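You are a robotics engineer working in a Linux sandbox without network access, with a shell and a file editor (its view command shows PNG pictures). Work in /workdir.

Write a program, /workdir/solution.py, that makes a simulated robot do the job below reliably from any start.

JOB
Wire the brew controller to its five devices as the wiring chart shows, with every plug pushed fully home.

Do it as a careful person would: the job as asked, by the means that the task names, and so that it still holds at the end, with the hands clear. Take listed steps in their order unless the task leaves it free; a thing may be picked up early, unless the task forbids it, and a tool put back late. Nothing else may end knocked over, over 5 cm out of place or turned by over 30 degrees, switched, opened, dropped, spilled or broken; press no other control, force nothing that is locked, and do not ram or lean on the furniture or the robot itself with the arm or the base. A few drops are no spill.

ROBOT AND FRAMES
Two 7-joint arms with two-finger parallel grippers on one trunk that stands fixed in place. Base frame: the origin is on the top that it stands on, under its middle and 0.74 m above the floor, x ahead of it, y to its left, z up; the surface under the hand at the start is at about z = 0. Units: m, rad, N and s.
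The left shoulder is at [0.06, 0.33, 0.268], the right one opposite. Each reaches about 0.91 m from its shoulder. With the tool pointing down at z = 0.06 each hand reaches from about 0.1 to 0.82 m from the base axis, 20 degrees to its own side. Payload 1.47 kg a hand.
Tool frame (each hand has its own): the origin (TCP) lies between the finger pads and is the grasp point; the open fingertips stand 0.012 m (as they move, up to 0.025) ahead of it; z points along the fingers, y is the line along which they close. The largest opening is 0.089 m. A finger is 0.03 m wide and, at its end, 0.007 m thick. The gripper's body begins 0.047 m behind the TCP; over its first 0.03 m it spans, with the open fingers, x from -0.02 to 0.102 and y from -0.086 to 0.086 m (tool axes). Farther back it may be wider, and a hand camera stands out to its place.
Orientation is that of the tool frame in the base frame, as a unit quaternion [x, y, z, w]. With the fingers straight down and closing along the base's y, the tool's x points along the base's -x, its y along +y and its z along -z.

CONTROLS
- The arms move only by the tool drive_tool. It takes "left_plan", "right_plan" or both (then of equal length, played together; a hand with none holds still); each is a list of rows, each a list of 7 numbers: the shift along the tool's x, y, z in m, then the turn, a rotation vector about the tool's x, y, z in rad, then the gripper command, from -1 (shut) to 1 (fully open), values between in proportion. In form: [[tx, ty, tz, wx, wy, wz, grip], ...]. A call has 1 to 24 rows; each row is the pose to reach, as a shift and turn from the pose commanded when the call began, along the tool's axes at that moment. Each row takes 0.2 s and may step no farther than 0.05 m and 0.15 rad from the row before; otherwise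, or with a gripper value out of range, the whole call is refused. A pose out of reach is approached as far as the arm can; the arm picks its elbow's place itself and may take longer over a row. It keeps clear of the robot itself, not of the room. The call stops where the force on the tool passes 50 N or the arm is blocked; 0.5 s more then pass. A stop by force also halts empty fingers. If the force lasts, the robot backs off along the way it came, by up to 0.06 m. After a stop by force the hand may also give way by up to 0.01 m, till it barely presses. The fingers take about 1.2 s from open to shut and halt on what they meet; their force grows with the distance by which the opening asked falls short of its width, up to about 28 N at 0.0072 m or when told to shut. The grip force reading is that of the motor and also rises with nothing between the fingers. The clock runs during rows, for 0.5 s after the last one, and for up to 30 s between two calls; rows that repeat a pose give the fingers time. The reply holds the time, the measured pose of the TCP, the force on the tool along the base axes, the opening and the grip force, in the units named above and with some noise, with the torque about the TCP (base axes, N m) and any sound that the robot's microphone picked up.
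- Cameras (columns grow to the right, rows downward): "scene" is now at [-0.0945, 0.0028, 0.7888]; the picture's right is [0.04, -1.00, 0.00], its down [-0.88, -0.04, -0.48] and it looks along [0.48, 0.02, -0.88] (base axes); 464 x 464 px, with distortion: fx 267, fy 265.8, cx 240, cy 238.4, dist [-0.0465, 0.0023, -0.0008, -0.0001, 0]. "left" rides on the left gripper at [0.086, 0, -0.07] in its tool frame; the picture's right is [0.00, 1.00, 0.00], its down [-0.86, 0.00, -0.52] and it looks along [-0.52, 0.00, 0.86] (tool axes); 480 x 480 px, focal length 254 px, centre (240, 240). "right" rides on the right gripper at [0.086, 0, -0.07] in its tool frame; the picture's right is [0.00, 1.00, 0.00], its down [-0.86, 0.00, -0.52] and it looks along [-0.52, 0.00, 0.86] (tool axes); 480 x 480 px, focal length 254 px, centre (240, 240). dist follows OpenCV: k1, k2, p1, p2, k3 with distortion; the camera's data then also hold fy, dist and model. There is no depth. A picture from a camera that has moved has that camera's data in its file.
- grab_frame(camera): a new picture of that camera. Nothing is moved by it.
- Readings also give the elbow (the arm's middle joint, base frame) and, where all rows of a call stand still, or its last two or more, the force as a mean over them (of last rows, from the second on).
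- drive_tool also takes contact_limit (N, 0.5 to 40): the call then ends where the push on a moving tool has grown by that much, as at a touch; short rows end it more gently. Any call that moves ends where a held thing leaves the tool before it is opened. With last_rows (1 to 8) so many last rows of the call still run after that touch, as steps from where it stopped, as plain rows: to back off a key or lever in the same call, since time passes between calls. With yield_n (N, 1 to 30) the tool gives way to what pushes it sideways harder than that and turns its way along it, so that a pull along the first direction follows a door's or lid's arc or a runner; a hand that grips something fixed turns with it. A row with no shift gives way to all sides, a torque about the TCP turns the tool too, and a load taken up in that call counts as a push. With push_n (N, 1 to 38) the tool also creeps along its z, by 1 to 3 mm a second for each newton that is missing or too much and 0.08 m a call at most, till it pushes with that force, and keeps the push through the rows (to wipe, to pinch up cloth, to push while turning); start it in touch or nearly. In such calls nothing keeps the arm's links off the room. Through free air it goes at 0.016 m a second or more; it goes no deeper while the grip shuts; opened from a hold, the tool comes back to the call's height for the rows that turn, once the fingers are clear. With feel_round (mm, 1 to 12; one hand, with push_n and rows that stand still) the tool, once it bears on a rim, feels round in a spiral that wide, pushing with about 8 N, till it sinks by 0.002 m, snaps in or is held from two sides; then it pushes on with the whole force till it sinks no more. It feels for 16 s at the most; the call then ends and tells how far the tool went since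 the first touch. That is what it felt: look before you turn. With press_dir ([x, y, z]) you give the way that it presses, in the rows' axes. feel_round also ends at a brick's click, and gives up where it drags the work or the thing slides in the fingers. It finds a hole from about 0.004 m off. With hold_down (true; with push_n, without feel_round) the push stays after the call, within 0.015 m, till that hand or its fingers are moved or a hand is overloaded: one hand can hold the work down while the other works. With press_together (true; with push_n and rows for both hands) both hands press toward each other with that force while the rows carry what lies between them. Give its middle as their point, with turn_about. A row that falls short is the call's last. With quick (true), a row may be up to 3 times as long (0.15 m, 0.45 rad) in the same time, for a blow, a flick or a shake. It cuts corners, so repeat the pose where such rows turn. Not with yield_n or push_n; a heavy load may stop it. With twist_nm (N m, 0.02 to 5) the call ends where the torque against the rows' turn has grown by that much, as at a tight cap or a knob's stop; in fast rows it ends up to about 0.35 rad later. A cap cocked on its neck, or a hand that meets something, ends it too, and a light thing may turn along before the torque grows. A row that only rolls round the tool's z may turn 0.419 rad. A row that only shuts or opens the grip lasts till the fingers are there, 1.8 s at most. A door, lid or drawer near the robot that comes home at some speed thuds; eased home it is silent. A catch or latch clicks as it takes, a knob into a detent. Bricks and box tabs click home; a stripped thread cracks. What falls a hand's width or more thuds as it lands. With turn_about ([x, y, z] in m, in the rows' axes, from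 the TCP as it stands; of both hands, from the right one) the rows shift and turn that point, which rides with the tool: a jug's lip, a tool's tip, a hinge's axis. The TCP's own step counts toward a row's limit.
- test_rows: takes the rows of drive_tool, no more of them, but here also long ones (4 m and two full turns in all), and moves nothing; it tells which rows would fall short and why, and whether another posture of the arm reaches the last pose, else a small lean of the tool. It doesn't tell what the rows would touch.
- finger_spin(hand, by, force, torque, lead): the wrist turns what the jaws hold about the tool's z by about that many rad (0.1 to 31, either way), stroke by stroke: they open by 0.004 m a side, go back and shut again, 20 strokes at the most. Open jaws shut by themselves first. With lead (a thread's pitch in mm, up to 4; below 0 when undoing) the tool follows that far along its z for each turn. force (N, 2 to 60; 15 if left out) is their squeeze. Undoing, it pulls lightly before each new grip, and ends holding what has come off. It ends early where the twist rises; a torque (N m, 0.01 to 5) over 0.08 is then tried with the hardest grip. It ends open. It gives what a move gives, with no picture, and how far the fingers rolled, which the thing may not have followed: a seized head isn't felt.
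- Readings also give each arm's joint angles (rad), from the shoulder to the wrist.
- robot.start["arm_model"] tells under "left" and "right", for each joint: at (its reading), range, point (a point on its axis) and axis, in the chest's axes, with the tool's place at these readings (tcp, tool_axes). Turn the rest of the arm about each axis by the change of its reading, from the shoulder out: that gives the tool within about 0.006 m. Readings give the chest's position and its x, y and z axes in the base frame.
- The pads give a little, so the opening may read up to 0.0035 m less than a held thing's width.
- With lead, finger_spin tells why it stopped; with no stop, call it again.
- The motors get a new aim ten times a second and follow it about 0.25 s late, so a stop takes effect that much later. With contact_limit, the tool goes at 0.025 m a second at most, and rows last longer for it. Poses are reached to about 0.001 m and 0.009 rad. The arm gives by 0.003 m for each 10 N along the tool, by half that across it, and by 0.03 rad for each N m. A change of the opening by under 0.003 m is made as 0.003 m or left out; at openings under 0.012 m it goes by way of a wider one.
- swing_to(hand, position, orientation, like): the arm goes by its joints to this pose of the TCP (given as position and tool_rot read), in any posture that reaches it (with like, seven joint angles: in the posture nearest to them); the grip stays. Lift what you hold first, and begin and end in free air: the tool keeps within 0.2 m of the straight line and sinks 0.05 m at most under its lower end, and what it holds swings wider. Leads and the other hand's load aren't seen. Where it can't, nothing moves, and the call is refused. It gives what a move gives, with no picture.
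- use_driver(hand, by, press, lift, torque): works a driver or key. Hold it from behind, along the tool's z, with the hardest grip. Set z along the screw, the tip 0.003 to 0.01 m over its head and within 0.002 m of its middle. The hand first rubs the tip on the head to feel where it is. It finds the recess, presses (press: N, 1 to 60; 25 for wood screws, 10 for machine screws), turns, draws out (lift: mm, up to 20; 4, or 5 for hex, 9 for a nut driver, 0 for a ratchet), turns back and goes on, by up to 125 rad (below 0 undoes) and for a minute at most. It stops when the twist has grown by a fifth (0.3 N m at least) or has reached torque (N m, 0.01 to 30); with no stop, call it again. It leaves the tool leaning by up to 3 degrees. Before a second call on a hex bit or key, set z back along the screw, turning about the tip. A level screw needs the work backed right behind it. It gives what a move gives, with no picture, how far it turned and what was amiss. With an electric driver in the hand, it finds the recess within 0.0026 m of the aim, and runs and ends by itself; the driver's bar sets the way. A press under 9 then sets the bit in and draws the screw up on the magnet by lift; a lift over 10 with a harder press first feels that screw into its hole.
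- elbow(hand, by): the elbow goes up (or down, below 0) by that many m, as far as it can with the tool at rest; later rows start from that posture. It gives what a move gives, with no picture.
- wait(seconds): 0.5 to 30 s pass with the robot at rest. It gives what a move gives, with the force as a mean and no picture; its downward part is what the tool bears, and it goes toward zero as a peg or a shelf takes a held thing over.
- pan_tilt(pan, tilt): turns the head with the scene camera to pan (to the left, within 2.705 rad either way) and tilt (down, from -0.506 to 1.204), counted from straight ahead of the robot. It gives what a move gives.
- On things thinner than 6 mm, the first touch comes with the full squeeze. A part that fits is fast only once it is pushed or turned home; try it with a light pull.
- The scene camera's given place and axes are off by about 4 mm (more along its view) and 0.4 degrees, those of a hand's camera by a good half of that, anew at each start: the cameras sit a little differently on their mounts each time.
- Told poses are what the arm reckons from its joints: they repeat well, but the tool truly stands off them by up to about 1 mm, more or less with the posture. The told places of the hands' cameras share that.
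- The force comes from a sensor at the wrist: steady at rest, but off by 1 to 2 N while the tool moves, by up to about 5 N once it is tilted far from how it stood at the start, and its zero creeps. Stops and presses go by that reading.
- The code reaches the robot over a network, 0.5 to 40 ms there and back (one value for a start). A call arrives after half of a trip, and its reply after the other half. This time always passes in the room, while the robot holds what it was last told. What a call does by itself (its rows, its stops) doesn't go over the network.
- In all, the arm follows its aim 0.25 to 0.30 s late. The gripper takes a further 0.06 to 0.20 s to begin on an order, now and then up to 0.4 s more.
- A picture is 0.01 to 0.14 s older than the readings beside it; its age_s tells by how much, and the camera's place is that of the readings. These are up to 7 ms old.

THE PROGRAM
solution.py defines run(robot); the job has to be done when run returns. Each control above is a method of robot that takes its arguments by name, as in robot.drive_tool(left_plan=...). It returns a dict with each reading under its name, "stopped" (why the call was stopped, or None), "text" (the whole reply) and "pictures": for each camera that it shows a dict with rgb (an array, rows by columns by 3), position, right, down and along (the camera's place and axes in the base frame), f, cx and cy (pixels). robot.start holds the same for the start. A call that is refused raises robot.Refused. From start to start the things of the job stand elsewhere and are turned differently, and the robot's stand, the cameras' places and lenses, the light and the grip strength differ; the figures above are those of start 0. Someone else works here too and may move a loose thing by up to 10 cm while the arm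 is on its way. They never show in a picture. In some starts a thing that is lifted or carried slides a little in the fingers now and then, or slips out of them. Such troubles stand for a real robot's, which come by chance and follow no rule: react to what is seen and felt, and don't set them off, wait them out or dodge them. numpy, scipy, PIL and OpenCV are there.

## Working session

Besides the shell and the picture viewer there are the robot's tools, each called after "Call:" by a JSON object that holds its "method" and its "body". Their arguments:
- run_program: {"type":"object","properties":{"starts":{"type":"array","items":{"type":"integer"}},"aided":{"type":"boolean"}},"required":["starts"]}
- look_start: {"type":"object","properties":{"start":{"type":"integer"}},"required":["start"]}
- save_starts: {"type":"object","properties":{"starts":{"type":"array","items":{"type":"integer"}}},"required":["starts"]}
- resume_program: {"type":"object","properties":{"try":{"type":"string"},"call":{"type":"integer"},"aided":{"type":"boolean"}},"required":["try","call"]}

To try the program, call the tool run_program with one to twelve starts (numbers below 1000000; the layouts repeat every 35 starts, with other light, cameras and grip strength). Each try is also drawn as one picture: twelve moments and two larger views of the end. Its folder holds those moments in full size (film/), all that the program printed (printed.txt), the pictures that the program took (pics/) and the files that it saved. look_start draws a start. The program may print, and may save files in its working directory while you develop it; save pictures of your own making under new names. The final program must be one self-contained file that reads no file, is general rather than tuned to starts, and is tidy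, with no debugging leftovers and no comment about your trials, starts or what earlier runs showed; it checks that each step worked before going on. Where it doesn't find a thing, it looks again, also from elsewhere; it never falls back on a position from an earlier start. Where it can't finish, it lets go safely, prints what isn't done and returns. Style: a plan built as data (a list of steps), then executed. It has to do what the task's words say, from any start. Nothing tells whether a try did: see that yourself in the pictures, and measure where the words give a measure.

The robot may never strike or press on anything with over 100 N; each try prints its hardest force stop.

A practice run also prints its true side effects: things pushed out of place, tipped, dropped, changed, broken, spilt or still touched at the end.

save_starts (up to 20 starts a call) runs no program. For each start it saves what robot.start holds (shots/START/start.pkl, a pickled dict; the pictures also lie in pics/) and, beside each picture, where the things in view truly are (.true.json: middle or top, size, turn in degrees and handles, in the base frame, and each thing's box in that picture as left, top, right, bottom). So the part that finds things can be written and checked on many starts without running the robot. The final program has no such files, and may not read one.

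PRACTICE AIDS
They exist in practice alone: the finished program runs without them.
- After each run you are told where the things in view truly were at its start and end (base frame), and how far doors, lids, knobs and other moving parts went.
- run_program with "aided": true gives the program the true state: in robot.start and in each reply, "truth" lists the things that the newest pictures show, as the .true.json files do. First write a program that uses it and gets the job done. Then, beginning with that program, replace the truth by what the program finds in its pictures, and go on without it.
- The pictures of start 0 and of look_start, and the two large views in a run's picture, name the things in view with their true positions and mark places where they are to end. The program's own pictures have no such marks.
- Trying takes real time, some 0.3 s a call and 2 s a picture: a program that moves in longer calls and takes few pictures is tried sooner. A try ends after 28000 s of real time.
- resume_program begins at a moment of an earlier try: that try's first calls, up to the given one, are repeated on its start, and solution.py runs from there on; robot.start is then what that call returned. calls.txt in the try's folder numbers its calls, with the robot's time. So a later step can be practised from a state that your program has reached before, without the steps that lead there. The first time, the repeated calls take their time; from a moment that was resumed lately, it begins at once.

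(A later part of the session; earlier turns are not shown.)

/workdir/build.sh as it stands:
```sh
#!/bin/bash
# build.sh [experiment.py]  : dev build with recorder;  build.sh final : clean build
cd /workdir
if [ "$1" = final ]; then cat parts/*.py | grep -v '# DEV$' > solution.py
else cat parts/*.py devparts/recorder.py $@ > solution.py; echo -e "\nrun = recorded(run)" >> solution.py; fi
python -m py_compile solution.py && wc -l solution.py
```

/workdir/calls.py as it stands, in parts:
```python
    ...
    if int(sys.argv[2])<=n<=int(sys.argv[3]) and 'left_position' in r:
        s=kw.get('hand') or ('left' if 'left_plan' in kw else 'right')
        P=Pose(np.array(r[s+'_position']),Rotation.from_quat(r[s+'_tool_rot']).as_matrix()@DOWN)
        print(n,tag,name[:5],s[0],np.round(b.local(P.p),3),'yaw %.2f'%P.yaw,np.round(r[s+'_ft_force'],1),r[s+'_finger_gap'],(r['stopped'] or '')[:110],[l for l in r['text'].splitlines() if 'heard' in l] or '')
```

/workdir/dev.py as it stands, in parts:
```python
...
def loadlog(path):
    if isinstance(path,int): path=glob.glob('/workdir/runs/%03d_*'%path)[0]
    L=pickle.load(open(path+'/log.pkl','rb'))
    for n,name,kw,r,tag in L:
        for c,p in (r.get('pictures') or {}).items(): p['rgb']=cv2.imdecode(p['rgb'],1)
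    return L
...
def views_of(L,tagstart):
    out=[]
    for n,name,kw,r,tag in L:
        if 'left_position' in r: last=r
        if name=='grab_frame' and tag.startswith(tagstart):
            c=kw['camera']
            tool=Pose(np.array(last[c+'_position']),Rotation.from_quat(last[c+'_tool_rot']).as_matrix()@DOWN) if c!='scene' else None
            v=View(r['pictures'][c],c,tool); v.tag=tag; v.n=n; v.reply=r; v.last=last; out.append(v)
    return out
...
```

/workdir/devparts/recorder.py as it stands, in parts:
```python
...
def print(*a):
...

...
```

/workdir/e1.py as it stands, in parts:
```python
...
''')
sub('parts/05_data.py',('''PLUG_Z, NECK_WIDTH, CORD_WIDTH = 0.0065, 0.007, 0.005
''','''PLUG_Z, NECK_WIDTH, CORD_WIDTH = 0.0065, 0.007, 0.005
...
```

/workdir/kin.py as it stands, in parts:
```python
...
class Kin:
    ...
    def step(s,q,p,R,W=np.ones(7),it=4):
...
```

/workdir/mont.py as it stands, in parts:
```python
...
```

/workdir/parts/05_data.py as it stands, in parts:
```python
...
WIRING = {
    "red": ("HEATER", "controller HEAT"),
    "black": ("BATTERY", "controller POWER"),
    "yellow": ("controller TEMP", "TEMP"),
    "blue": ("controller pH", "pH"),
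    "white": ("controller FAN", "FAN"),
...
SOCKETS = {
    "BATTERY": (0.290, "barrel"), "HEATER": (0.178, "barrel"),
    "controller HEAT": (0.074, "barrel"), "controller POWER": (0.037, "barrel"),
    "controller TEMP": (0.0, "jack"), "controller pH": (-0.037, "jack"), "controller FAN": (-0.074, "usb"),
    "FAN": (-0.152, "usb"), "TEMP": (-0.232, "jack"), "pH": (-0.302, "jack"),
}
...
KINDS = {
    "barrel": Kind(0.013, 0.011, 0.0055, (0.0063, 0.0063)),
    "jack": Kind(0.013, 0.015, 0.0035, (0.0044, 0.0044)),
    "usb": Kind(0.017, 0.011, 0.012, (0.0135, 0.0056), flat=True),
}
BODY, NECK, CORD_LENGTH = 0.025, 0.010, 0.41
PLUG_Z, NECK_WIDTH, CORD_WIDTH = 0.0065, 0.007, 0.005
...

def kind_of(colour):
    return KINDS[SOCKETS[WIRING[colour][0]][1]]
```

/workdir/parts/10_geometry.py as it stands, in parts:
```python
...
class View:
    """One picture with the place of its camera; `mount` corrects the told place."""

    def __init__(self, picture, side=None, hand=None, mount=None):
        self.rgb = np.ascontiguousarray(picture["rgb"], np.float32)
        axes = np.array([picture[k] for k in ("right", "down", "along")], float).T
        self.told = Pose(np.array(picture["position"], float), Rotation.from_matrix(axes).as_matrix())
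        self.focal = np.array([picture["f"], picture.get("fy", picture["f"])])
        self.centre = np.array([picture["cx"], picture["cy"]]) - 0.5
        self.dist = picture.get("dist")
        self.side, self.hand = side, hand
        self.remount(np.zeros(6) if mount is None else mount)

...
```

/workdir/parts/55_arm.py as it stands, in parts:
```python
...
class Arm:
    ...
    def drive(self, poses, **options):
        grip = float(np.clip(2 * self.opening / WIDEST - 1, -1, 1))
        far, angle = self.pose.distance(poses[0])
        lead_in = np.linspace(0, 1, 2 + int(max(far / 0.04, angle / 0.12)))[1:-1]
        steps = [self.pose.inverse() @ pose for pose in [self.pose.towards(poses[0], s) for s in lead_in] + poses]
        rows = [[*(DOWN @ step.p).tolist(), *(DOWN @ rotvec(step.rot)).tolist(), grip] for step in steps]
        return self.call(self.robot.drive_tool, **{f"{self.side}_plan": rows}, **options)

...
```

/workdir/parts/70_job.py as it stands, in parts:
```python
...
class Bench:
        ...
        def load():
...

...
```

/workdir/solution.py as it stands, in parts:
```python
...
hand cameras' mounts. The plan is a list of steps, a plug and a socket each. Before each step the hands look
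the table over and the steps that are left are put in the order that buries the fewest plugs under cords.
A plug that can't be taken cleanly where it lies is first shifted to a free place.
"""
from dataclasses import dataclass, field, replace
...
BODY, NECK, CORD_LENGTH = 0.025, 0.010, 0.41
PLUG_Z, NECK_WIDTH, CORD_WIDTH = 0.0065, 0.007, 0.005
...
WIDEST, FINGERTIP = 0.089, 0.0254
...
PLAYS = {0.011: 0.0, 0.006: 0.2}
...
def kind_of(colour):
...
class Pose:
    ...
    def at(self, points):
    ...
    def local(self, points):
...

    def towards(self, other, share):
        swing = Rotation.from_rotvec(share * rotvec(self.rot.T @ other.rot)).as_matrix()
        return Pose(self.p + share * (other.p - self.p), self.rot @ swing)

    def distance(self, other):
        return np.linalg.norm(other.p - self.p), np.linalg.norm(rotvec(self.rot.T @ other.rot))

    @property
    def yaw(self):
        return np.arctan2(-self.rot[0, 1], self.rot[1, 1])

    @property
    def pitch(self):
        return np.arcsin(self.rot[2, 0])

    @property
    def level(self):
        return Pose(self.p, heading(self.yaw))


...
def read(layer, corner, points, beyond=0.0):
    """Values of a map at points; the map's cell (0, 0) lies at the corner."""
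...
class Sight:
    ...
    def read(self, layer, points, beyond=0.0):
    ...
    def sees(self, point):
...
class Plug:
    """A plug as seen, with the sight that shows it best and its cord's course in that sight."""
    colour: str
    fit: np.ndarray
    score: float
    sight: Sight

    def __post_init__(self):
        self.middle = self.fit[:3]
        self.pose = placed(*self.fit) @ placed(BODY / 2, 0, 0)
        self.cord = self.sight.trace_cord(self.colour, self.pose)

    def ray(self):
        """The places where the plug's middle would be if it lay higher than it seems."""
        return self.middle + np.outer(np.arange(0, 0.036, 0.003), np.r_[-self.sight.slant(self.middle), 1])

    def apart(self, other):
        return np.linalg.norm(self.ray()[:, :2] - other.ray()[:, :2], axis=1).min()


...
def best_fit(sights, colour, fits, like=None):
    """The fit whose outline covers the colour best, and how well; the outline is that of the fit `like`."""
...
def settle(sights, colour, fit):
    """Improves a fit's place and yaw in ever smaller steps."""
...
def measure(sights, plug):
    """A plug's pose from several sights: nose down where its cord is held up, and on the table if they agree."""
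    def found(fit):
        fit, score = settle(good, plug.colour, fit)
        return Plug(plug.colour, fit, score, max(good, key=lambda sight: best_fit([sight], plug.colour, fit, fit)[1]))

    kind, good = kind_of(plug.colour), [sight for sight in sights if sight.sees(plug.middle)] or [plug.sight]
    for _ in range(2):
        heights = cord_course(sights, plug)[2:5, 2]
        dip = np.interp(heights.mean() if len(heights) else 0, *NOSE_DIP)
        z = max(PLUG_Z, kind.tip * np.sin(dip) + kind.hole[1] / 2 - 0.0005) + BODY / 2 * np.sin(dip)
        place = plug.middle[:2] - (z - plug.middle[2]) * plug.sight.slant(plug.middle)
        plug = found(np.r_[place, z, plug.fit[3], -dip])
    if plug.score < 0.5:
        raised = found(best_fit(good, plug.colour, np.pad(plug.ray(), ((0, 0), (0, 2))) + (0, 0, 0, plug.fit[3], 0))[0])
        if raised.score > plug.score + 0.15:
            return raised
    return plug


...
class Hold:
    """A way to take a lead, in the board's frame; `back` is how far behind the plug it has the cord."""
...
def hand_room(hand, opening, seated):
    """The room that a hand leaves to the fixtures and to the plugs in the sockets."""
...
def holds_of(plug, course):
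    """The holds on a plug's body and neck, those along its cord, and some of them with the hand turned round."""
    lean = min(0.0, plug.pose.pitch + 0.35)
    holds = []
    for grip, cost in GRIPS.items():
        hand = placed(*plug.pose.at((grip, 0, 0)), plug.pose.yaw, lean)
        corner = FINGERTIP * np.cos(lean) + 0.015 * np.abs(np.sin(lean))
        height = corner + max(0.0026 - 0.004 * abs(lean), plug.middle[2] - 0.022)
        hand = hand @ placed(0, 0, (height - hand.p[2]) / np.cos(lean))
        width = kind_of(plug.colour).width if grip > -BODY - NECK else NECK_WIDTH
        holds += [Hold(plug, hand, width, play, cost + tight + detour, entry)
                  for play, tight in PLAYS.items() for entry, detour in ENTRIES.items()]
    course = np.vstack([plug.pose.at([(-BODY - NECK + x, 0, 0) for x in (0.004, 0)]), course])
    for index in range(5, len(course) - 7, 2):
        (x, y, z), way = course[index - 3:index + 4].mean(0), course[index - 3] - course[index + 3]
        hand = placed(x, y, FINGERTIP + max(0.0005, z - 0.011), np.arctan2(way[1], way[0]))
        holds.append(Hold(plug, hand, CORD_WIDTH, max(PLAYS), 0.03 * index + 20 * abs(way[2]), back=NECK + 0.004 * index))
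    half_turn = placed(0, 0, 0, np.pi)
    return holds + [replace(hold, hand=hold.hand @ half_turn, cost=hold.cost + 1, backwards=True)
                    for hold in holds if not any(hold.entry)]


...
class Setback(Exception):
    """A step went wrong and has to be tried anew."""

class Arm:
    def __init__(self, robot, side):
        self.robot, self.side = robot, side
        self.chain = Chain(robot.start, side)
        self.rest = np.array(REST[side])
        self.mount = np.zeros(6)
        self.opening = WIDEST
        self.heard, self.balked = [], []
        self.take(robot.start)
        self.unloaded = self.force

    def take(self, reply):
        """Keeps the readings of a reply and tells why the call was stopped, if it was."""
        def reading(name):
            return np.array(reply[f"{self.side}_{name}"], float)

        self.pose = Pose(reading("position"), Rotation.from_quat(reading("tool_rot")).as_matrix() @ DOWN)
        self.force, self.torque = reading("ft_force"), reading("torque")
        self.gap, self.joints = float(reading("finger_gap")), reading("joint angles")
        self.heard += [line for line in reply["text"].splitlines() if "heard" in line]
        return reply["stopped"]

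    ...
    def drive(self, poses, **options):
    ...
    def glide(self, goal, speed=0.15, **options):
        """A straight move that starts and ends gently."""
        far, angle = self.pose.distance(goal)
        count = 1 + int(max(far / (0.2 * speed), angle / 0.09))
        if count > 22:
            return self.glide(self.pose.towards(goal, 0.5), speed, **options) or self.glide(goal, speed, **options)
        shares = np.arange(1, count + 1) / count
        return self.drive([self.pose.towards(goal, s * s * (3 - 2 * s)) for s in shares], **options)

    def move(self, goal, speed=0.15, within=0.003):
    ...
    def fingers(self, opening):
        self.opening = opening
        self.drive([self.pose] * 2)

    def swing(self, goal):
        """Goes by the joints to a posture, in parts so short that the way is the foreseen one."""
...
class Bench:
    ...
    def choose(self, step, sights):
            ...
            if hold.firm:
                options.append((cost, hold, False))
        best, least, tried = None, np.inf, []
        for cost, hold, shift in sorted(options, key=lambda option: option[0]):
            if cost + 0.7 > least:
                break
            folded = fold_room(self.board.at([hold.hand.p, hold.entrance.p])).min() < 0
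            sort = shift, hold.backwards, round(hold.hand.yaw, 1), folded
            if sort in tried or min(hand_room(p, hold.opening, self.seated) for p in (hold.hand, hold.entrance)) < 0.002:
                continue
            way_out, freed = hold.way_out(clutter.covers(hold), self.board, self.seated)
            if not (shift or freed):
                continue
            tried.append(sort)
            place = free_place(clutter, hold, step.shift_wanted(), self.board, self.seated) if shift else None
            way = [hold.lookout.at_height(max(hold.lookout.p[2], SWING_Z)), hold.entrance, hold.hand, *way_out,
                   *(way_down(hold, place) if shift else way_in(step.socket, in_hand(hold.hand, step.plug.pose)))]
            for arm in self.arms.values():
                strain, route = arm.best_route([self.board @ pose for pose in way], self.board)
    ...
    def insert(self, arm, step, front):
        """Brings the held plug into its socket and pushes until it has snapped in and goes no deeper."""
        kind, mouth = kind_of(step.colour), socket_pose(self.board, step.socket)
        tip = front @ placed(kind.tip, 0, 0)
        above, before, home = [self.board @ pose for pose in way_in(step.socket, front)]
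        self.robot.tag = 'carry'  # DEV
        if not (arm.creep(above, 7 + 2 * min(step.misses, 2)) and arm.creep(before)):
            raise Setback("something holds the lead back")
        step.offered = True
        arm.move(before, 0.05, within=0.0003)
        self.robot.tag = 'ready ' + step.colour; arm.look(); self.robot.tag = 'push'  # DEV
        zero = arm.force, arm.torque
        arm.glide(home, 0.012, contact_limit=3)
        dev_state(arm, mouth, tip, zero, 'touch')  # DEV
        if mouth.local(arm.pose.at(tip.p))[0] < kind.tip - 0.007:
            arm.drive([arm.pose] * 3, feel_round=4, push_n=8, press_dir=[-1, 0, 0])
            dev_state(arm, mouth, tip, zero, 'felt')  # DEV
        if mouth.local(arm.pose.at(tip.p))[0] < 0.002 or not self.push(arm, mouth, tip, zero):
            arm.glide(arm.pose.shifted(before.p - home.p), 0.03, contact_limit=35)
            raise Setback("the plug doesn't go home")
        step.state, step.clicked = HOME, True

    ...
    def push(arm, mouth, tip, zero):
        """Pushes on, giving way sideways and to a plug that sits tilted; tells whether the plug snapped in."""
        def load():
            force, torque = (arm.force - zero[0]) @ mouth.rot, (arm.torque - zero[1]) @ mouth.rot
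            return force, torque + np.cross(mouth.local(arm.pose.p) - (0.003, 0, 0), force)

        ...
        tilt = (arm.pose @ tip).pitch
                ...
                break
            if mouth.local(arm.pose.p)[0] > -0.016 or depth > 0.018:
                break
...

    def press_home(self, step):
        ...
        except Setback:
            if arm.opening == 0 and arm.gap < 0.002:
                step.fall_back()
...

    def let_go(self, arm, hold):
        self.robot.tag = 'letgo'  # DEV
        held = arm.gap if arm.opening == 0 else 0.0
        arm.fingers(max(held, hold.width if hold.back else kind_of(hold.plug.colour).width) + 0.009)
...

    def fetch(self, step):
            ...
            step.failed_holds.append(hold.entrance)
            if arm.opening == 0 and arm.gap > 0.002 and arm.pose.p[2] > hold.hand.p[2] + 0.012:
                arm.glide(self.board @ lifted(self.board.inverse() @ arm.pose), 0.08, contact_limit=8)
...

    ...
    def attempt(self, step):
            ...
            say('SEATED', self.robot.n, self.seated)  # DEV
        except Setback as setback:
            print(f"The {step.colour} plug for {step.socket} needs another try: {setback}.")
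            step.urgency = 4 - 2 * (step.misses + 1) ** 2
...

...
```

View /workdir/tmp/a.png

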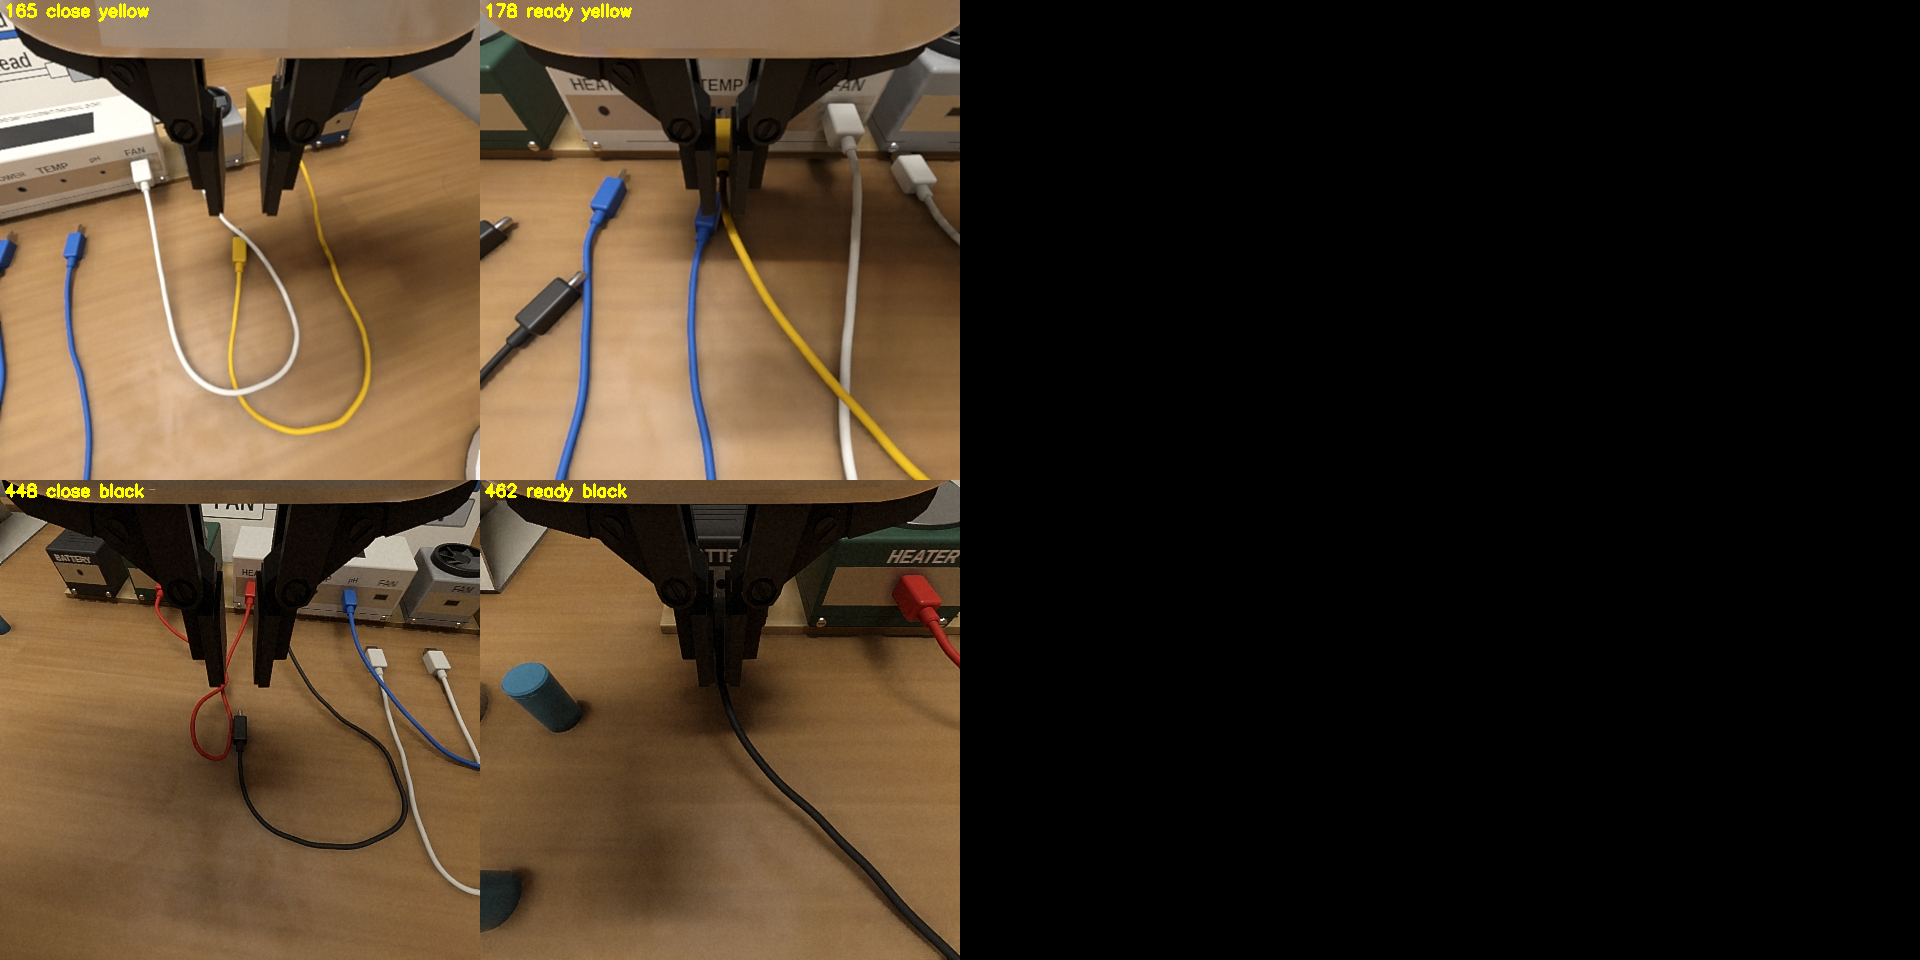

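```bash
cd /workdir && cat > t60.py <<'E'
from dev import *
import glob,pickle
for d in sorted(glob.glob('runs/02[3-6]_*')):
    try: L=pickle.load(open(d+'/log.pkl','rb'))
    except Exception as e: continue
    seq=None
    for n,name,kw,r,tag in L:
        if 'left_position' not in r or name!='drive_tool': continue
        s='left' if 'left_plan' in kw else 'right'; g=r[s+'_finger_gap']; shut=kw[s+'_plan'][-1][6]==-1
        if shut and seq is None: seq=dict(n=n,g0=g,take=[],carry=[],push=[],lay=[],snap=False)
        if shut:
            seq[tag.split()[0] if tag.split()[0] in seq else 'take'].append(g); seq['snap']|='snap' in r['text']
        elif seq:
            allg=seq['take']+seq['carry']+seq['push']
            if seq['carry'] and (max(abs(x-seq['g0']) for x in allg)>0.0006 or not seq['snap']):
                f=lambda v:sorted(set(np.round(np.array(v)*1000,1).tolist()),key=lambda x:np.round(np.array(v)*1000,1).tolist().index(x))
                print(d[5:],seq['n'],'take',f(seq['take']),'carry',f(seq['carry']),'push',f(seq['push']),'SNAP' if seq['snap'] else '-')
            seq=None
E
python t60.py
```

```text
023_start0 224 take [7.3] carry [7.3] push [7.3, 6.6] SNAP
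023_start15 270 take [7.1] carry [7.1] push [7.1, 6.9] -
023_start15 370 take [13.1] carry [6.9] push [6.9] SNAP
023_start17 54 take [16.8] carry [16.8] push [16.8, 17.2] -
023_start19 652 take [12.8] carry [13.2] push [13.2, 12.8] -
024_start17 295 take [13.3, 12.7] carry [12.7] push [] -
025_start0 224 take [7.3] carry [7.3] push [7.3, 6.6] SNAP
025_start12 450 take [17.1] carry [16.8] push [16.8, 17.1] -
025_start12 563 take [6.7] carry [6.7] push [6.7, 0.0] SNAP
026_start4 169 take [7.3] carry [7.3] push [7.3, 6.8, 0.0] -
026_start45 453 take [6.9] carry [5.6] push [0.0] -
```

```bash
cd /workdir && cp -r parts old/parts_v4 && cat edit.py && cat > e61.py <<'E'
def sub(path, a, b):
    s=open(path).read(); assert s.count(a)==1,(path,a,s.count(a)); open(path,'w').write(s.replace(a,b))
H,D,G,T,HO,A,J=['parts/'+n+'.py' for n in '00_head 05_data 10_geometry 30_table 40_holds 55_arm 70_job'.split()]
sub(H,'''the table over and the steps that are left are put in the order that buries the fewest plugs under cords.
A plug that can't be taken cleanly where it lies is first shifted to a free place.
''','''the table and the sockets over, and the steps that are left are put in the order that buries the fewest plugs
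under cords. A plug that can't be taken cleanly where it lies is first shifted to a free place. A plug counts
as home once it has snapped in under a firm push and a picture shows it up against its socket.
''')
sub(A,'''class Arm:
    def __init__''','''class Arm:
    """One arm with its latest readings; its poses are in the base frame."""

    def __init__''')
sub(A,'''        self.opening = WIDEST
        self.heard''','''        self.opening, self.closed_on = WIDEST, 0.0
        self.heard''')
sub(A,'''    def take(self, reply):''','''    @property
    def holding(self):
        return self.opening == 0 and self.gap > 0.002

    def take(self, reply):''')
sub(A,'''        """A straight move that starts and ends gently."""
        far, angle = self.pose.distance(goal)
        count = 1 + int(max(far / (0.2 * speed), angle / 0.09))
        if count > 22:
            return self.glide(self.pose.towards(goal, 0.5), speed, **options) or self.glide(goal, speed, **options)
        shares = np.arange(1, count + 1) / count
        return self.drive([self.pose.towards(goal, s * s * (3 - 2 * s)) for s in shares], **options)
''','''        """A straight move that starts and ends gently; tells why it was stopped, if it was."""
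        far, angle = self.pose.distance(goal)
        rows = max(far / (0.2 * speed), angle / 0.09)
        calls = 1 + int(rows / 22)
        shares = np.linspace(0, 1, 2 + int(rows / calls))[1:]
        for left in range(calls, 0, -1):
            stop = self.drive([self.pose.towards(goal, s * s * (3 - 2 * s) / left) for s in shares], **options)
            if stop:
                return stop
        return None
''')
sub(A,'''        self.drive([self.pose] * 2)
''','''        self.drive([self.pose] * 2)
        self.closed_on = self.gap
''')
sub(J,'''snapped in and goes no deeper."""
        kind, mouth''','''snapped in and goes no deeper."""
        def depth():
            return mouth.local(arm.pose.at(tip.p))[0]

        kind, mouth''')
sub(J,'''        step.offered = True
''','''        if abs(arm.gap - arm.closed_on) > 0.001:
            raise Setback("the plug has slipped in the fingers")
        step.offered = True
''')
sub(J,"if mouth.local(arm.pose.at(tip.p))[0] < kind.tip - 0.007:","if arm.holding and depth() < kind.tip - 0.007:")
sub(J,"if mouth.local(arm.pose.at(tip.p))[0] < 0.002 or not self.push(arm, mouth, tip, zero):","if not (arm.holding and depth() > 0.002 and self.push(arm, mouth, tip, zero)):")
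sub(J,"if mouth.local(arm.pose.p)[0] > -0.016 or depth > 0.018:","if not arm.holding or mouth.local(arm.pose.p)[0] > -0.016 or depth > 0.018:")
sub(J,"if arm.opening == 0 and arm.gap < 0.002:","if arm.opening == 0 and not arm.holding:")
sub(J,"held = arm.gap if arm.opening == 0 else 0.0","held = arm.gap if arm.holding else 0.0")
sub(J,"if arm.opening == 0 and arm.gap > 0.002 and arm.pose.p[2]","if arm.holding and arm.pose.p[2]")
sub(J,'''            if sort in tried or min(hand_room(p, hold.opening, self.seated) for p in (hold.hand, hold.entrance)) < 0.002:
                continue
''','''            rooms = (hand_room(pose, hold.opening, self.seated) for pose in (hold.hand, hold.entrance))
            if sort in tried or min(rooms) < 0.002:
                continue
''')
sub(HO,'''        holds.append(Hold(plug, hand, CORD_WIDTH, max(PLAYS), 0.03 * index + 20 * abs(way[2]), back=NECK + 0.004 * index))
''','''        cost = 0.03 * index + 20 * abs(way[2])
        holds.append(Hold(plug, hand, CORD_WIDTH, max(PLAYS), cost, back=NECK + 0.004 * index))
''')
sub(T,'''    """A plug's pose from several sights: nose down where its cord is held up, and on the table if they agree."""
    def found(fit):
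        fit, score = settle(good, plug.colour, fit)
        return Plug(plug.colour, fit, score, max(good, key=lambda sight: best_fit([sight], plug.colour, fit, fit)[1]))

    kind, good = kind_of(plug.colour), [sight for sight in sights if sight.sees(plug.middle)] or [plug.sight]
''','''    """A plug's pose from several sights: nose down where its cord is held up, and on the table if they agree."""
    colour, kind = plug.colour, kind_of(plug.colour)
    good = [sight for sight in sights if sight.sees(plug.middle)] or [plug.sight]

    def found(fit):
        fit, score = settle(good, colour, fit)
        return Plug(colour, fit, score, max(good, key=lambda sight: best_fit([sight], colour, fit, fit)[1]))

''')
sub(T,'''        raised = found(best_fit(good, plug.colour, np.pad(plug.ray(), ((0, 0), (0, 2))) + (0, 0, 0, plug.fit[3], 0))[0])
''','''        higher = np.array([(*middle, plug.fit[3], 0) for middle in plug.ray()])
        raised = found(best_fit(good, colour, higher)[0])
''')
sub(T,'''    """A plug as seen, with the sight that shows it best and its cord's course in that sight."""''','''    """A plug as seen, with the sight that shows it best; its pose is that of the body's front."""''')
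sub(J,'''    except Setback as setback:
        print(f"Stopping''','''    except (Setback, robot.Refused) as setback:
        print(f"Stopping''')
E
python e61.py && ./build.sh final && awk 'length>120{print FILENAME": "FNR": "length}' solution.py; python - <<'E'
import ast,re,collections
s=open('/workdir/solution.py').read(); t=ast.parse(s)
names=set()
for n in ast.walk(t):
    if isinstance(n,(ast.FunctionDef,ast.ClassDef)): names.add(n.name)
    elif isinstance(n,ast.Name) and isinstance(n.ctx,ast.Store): names.add(n.id)
    elif isinstance(n,ast.Attribute) and isinstance(n.ctx,ast.Store): names.add(n.attr)
    elif isinstance(n,ast.alias): names.add(n.asname or n.name)
    elif isinstance(n,ast.arg): names.add(n.arg)
loads=collections.Counter()
for n in ast.walk(t):
    if isinstance(n,ast.Name) and isinstance(n.ctx,ast.Load): loads[n.id]+=1
    elif isinstance(n,ast.Attribute) and isinstance(n.ctx,ast.Load): loads[n.attr]+=1
print('unused',[n for n in names if not loads[n]])
E
grep -n -E 'say\(|dev_|\.tag|truth|open\(' solution.py; grep -n 'view.hand\|\.hand\b' solution.py | grep -v 'hold\.\|aim\.' 
```

```text
def sub(f,*pairs):
    s=open(f).read()
    for a,b in pairs:
        assert s.count(a)==1,(f,a,s.count(a))
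        s=s.replace(a,b)
    open(f,'w').write(s)
def between(f,a,b,new):
    s=open(f).read(); i=s.index(a); j=s.index(b,i) if b else len(s)
    open(f,'w').write(s[:i]+new+s[j:])
1542 solution.py
unused ['run', '__post_init__', '_', '__matmul__', '__init__']
198:        self.side, self.hand = side, hand
624:        return self.hand.shifted(self.hand.level.rot @ self.entry)
629:        return self.hand.level.at_height(0.15 + 1.2 * min(self.back, 0.1))
635:            wanted = kind_of(self.plug.colour).tip - self.plug.pose.local(self.hand.p)[0] - 0.002
637:            pose = self.hand.shifted(self.hand.level.rot @ (pull if self.backwards else -pull, self.entry[1], 0.002))
```

```bash
cd /workdir && grep -n 'View(' *.py devparts/*.py parts/*.py | grep -v '^solution.py' | head -20; grep -n -B3 -A2 '^# ------' solution.py | head -120; python -m pycodestyle --version; python -m pyflakes --version
```

```text
dev.py:23:            v=View(r['pictures'][c],c,tool); v.tag=tag; v.n=n; v.reply=r; v.last=last; out.append(v)
dev.py:25:def board0(L): return find_board([View(p) for p in L[0][3]['pictures'].values()])[0]
maps.py:31:            T=TopView(s,b); seated=seated_at(path,s[-1].n)
t21.py:7:    t0=time.time(); T=TopView(V,b); t1=time.time(); P=[p for c in WIRING for p in T.plugs(c)]; t2=time.time()
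t24.py:4:    r=R(); r.start=start(i); b,m=find_board([View(p) for p in r.start['pictures'].values()]); o=[]
t26.py:6:        T=TopView([v],b); C=cv2.GaussianBlur(T.contrast,(0,0),0.7); st=np.linalg.norm(T.slant,axis=-1)
t42.py:5:    st=start(i); b=find_board([View(p) for p in st['pictures'].values()])[0]
t49.py:20:        v=View(p,side); v.eye=Pose(ep,er); S.append(Sight(v,b))
t7.py:3:    s=start(i); vs={c:View(p) for c,p in s['pictures'].items()}
t8.py:4:    pickle.dump([find_board([View(p) for p in start(i)['pictures'].values()])[0].p for i in range(20)],open('boards.pkl','wb'))
devparts/_resume.py:20:                p = r['pictures'][kw['camera']]; p['rgb'] = cv2.imdecode(p['rgb'], 1); V.append(View(p, kw['camera']))
devparts/_resume.py:21:        self.board, mounts, _ = fit_board(V, find_board([View(p) for p in first['pictures'].values()])[0])
devparts/aided1.py:12:    board,score=find_board([View(p) for p in robot.start['pictures'].values()])
devparts/shape.py:2:    board,score=find_board([View(p) for p in robot.start['pictures'].values()])
devparts/survey.py:3:    board,score=find_board([View(p) for p in robot.start['pictures'].values()])
devparts/swings.py:4:    bench.board = find_board([View(p) for p in robot.start["pictures"].values()])[0]
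parts/55_arm.py:43:        return View(reply["pictures"][self.side], self.side, self.pose, self.mount)
parts/70_job.py:85:        views = [View(picture) for picture in self.robot.start["pictures"].values()]
parts/70_job.py:91:                views.append(View(self.robot.grab_frame(camera="scene")["pictures"]["scene"]))
15-from scipy.optimize import least_squares
16-from scipy.spatial.transform import Rotation
17-
18:# ---------------------------------------------------------------- the things of the job
19-# Lengths are in metres. The board's frame stands on the table below the middle of the controller's face,
20-# with x into the face and y to the left.
--
73-# The height that a swinging hand keeps, over the board's x.
74-SKYLINE = ([-0.02, 0.02, 0.07, 0.1, 0.24, 0.25], [0.07, 0.17, 0.17, 0.3, 0.3, 2.0])
75-
76:# ---------------------------------------------------------------- the robot
77-
78-WIDEST, FINGERTIP = 0.089, 0.0254
--
104-    return KINDS[SOCKETS[WIRING[colour][0]][1]]
105-
106-
107:# ---------------------------------------------------------------- geometry
108-
109-# A hand's pose has the axes ahead, left and up when its fingers point down; DOWN turns them into the tool's.
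--
234-    return np.stack([(r + g + b) / 3, r - g, (r + g) / 2 - b], -1)
235-
236-
237:# ---------------------------------------------------------------- finding the board
238-
239-# Patches of the board's look: x from, x to, y middle, width, height, colour.
--
341-    return *unpack(fit.x), {(view.side, socket) for (view, socket, _), ok in zip(sightings, good) if ok}
342-
343-
344:# ---------------------------------------------------------------- seeing the leads
345-
346-CELL = 0.001
--
454-                for colour, layer in self.shares.items()}
455-
456-
457:# ---------------------------------------------------------------- finding the plugs
458-# A fit is the (x, y, z, yaw, pitch) of the middle of a plug's body.
459-
--
596-    return plug if plug.score > 0.3 and -plug.pose.p[0] < kind_of(colour).tip else None
597-
598-
599:# ---------------------------------------------------------------- where to take a lead, and where to lay it
600-
601-@dataclass(eq=False)
--
752-    return next((place for place in places if hand_room(place, hold.opening, seated) > 0.008), hold.hand)
753-
754-
755:# ---------------------------------------------------------------- the plan
756-
757-LOOSE, HALF_IN, HOME = "not in", "not fully home in", "home in"
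--
847-    return best(frozenset(steps))[1]
848-
849-
850:# ---------------------------------------------------------------- postures
851-
852-class Chain:
--
971-                + 0.05 * np.abs(q[:, 2]).max() + 0.1 * np.abs(np.diff(q[:, :3], axis=0)).sum())
972-
973-
974:# ---------------------------------------------------------------- moving an arm
975-
976-class Setback(Exception):
--
1126-            self.rise(board)
1127-            self.follow(self.route(self.rest, board))
1128-
1129:# ---------------------------------------------------------------- doing the job
1130-
1131-# Places along the board and turns of the hand from which the sockets' holes are looked at.
python3.13: No module named pycodestyle
python3.13: No module named pyflakes
```

```bash
cd /workdir && python - <<'E'
from edit import sub
sub('parts/10_geometry.py',('side=None, hand=None, mount=None','side=None, mount=None'),('self.side, self.hand = side, hand','self.side = side'))
sub('parts/55_arm.py',('self.side, self.pose, self.mount)','self.side, self.mount)'))
sub('dev.py',("v=View(r['pictures'][c],c,tool);","v=View(r['pictures'][c],c); v.hand=tool;"))
open('parts/55_arm.py','a').write('\n')
sub('parts/05_data.py',('''

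def kind_of(colour):
    return KINDS[SOCKETS[WIRING[colour][0]][1]]

''',''),('''BODY, NECK, CORD_LENGTH''','''

def kind_of(colour):
    return KINDS[SOCKETS[WIRING[colour][0]][1]]


BODY, NECK, CORD_LENGTH'''))
E
./build.sh final; sed -n 48,110p solution.py; cp solution.py old/final_a.py
```

```text
1544 solution.py


KINDS = {
    "barrel": Kind(0.013, 0.011, 0.0055, (0.0063, 0.0063)),
    "jack": Kind(0.013, 0.015, 0.0035, (0.0044, 0.0044)),
    "usb": Kind(0.017, 0.011, 0.012, (0.0135, 0.0056), flat=True),
}


def kind_of(colour):
    return KINDS[SOCKETS[WIRING[colour][0]][1]]


BODY, NECK, CORD_LENGTH = 0.025, 0.010, 0.41
PLUG_Z, NECK_WIDTH, CORD_WIDTH = 0.0065, 0.007, 0.005
# How far a lying plug's nose dips, by the height of its cord just behind the neck.
NOSE_DIP = ([0.0085, 0.009, 0.026, 0.037, 0.05], [0.0, 0.07, 0.38, 0.58, 0.8])

# What the hands keep off, in the board's frame: x from, x to, y from, y to, top.
WALL_Y, BELLS_Y = -0.555, 0.372
PLATE = (0.0, 0.11, -0.34, 0.335, 0.073)
FIXTURES = [
    PLATE,
    (0.018, 0.038, -0.24, -0.224, 0.135),  # the TEMP probe
    (0.018, 0.038, -0.31, -0.294, 0.14),   # the pH probe
    (0.11, 0.5, -0.6, 0.6, 0.09),          # the chart, which leans back
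    (0.16, 0.5, -0.6, 0.6, 0.3),
    (-0.5, -0.045, BELLS_Y, 0.5, 0.04),    # bells and lids
    (-0.5, 0.5, 0.5, 1.0, 0.3),            # taller things beside them
    (-1.0, 1.0, -1.0, WALL_Y, 2.0),
]
# The height that a swinging hand keeps, over the board's x.
SKYLINE = ([-0.02, 0.02, 0.07, 0.1, 0.24, 0.25], [0.07, 0.17, 0.17, 0.3, 0.3, 2.0])

# ---------------------------------------------------------------- the robot

WIDEST, FINGERTIP = 0.089, 0.0254
FINGER_ROW = 258  # a hand's picture shows no finger above this row
HAND_CORNERS = [(0, 0.05, -0.02), (0, -0.05, -0.02), (-0.11, 0, 0.05), (0.02, 0.086, 0.047), (0.02, -0.086, 0.047)]
# Undersides of the hand above its fingers: x from, x to, half width, height over the TCP.
HAND_PARTS = [(-0.008, 0.008, 0.045, 0.02), (-0.008, 0.008, 0.063, 0.033), (-0.03, 0.025, 0.054, 0.048),
              (-0.113, -0.03, 0.025, 0.065), (-0.037, 0.037, 0.054, 0.08), (0.03, 0.057, 0.025, 0.08)]
REST = {"left": [-0.35, -0.45, 0.1, 2.0, 0.05, 1.6, -2.6], "right": [-0.15, -0.45, 0.2, 2.0, 0.1, 1.6, -2.6]}
RAISED = [0.1, -0.4, 0.5, 2.1]
SHOULDER, FOLDED = (0.06, 0.33), 0.228  # an arm is folded right up when its hand is this near its shoulder

# Where the TCP is when the fingers have a plug's body or neck, from the body's front, and what speaks against each.
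GRIPS = {-0.020: 0.0, -0.026: 0.15, -0.032: 0.4, -0.0425: 0.8}
# How much wider than a thing the fingers come down round it.
PLAYS = {0.011: 0.0, 0.006: 0.2}
# Where the fingers may come down, from the hold: they sweep raised cords aside, or comb low ones off the plug.
ENTRIES = {(0.0, 0.0, 0.0): 0.0,
           **{(0.0, y, 0.013): 0.25 + 12 * abs(y) for y in (-0.034, -0.022, -0.012, 0.012, 0.022, 0.034)},
           **{(x, 0.0, 0.013): 0.3 + 12 * abs(x) for x in (-0.04, -0.02, 0.02, 0.04)},
           **{(x, 0.0, 0.0): 0.9 + 15 * abs(x) for x in (-0.03, -0.015, 0.015, 0.03)}}
CARRY_Z, SWING_Z, CLEAR_Z = 0.09, 0.18, 0.27
FIRM_PUSH, HARDEST_PUSH = 18.0, 38.0
LEAST_BODY = 0.0117  # fingers that close farther than this hold a neck or a cord
MOST_TRIES = 12

# ---------------------------------------------------------------- geometry

# A hand's pose has the axes ahead, left and up when its fingers point down; DOWN turns them into the tool's.
```

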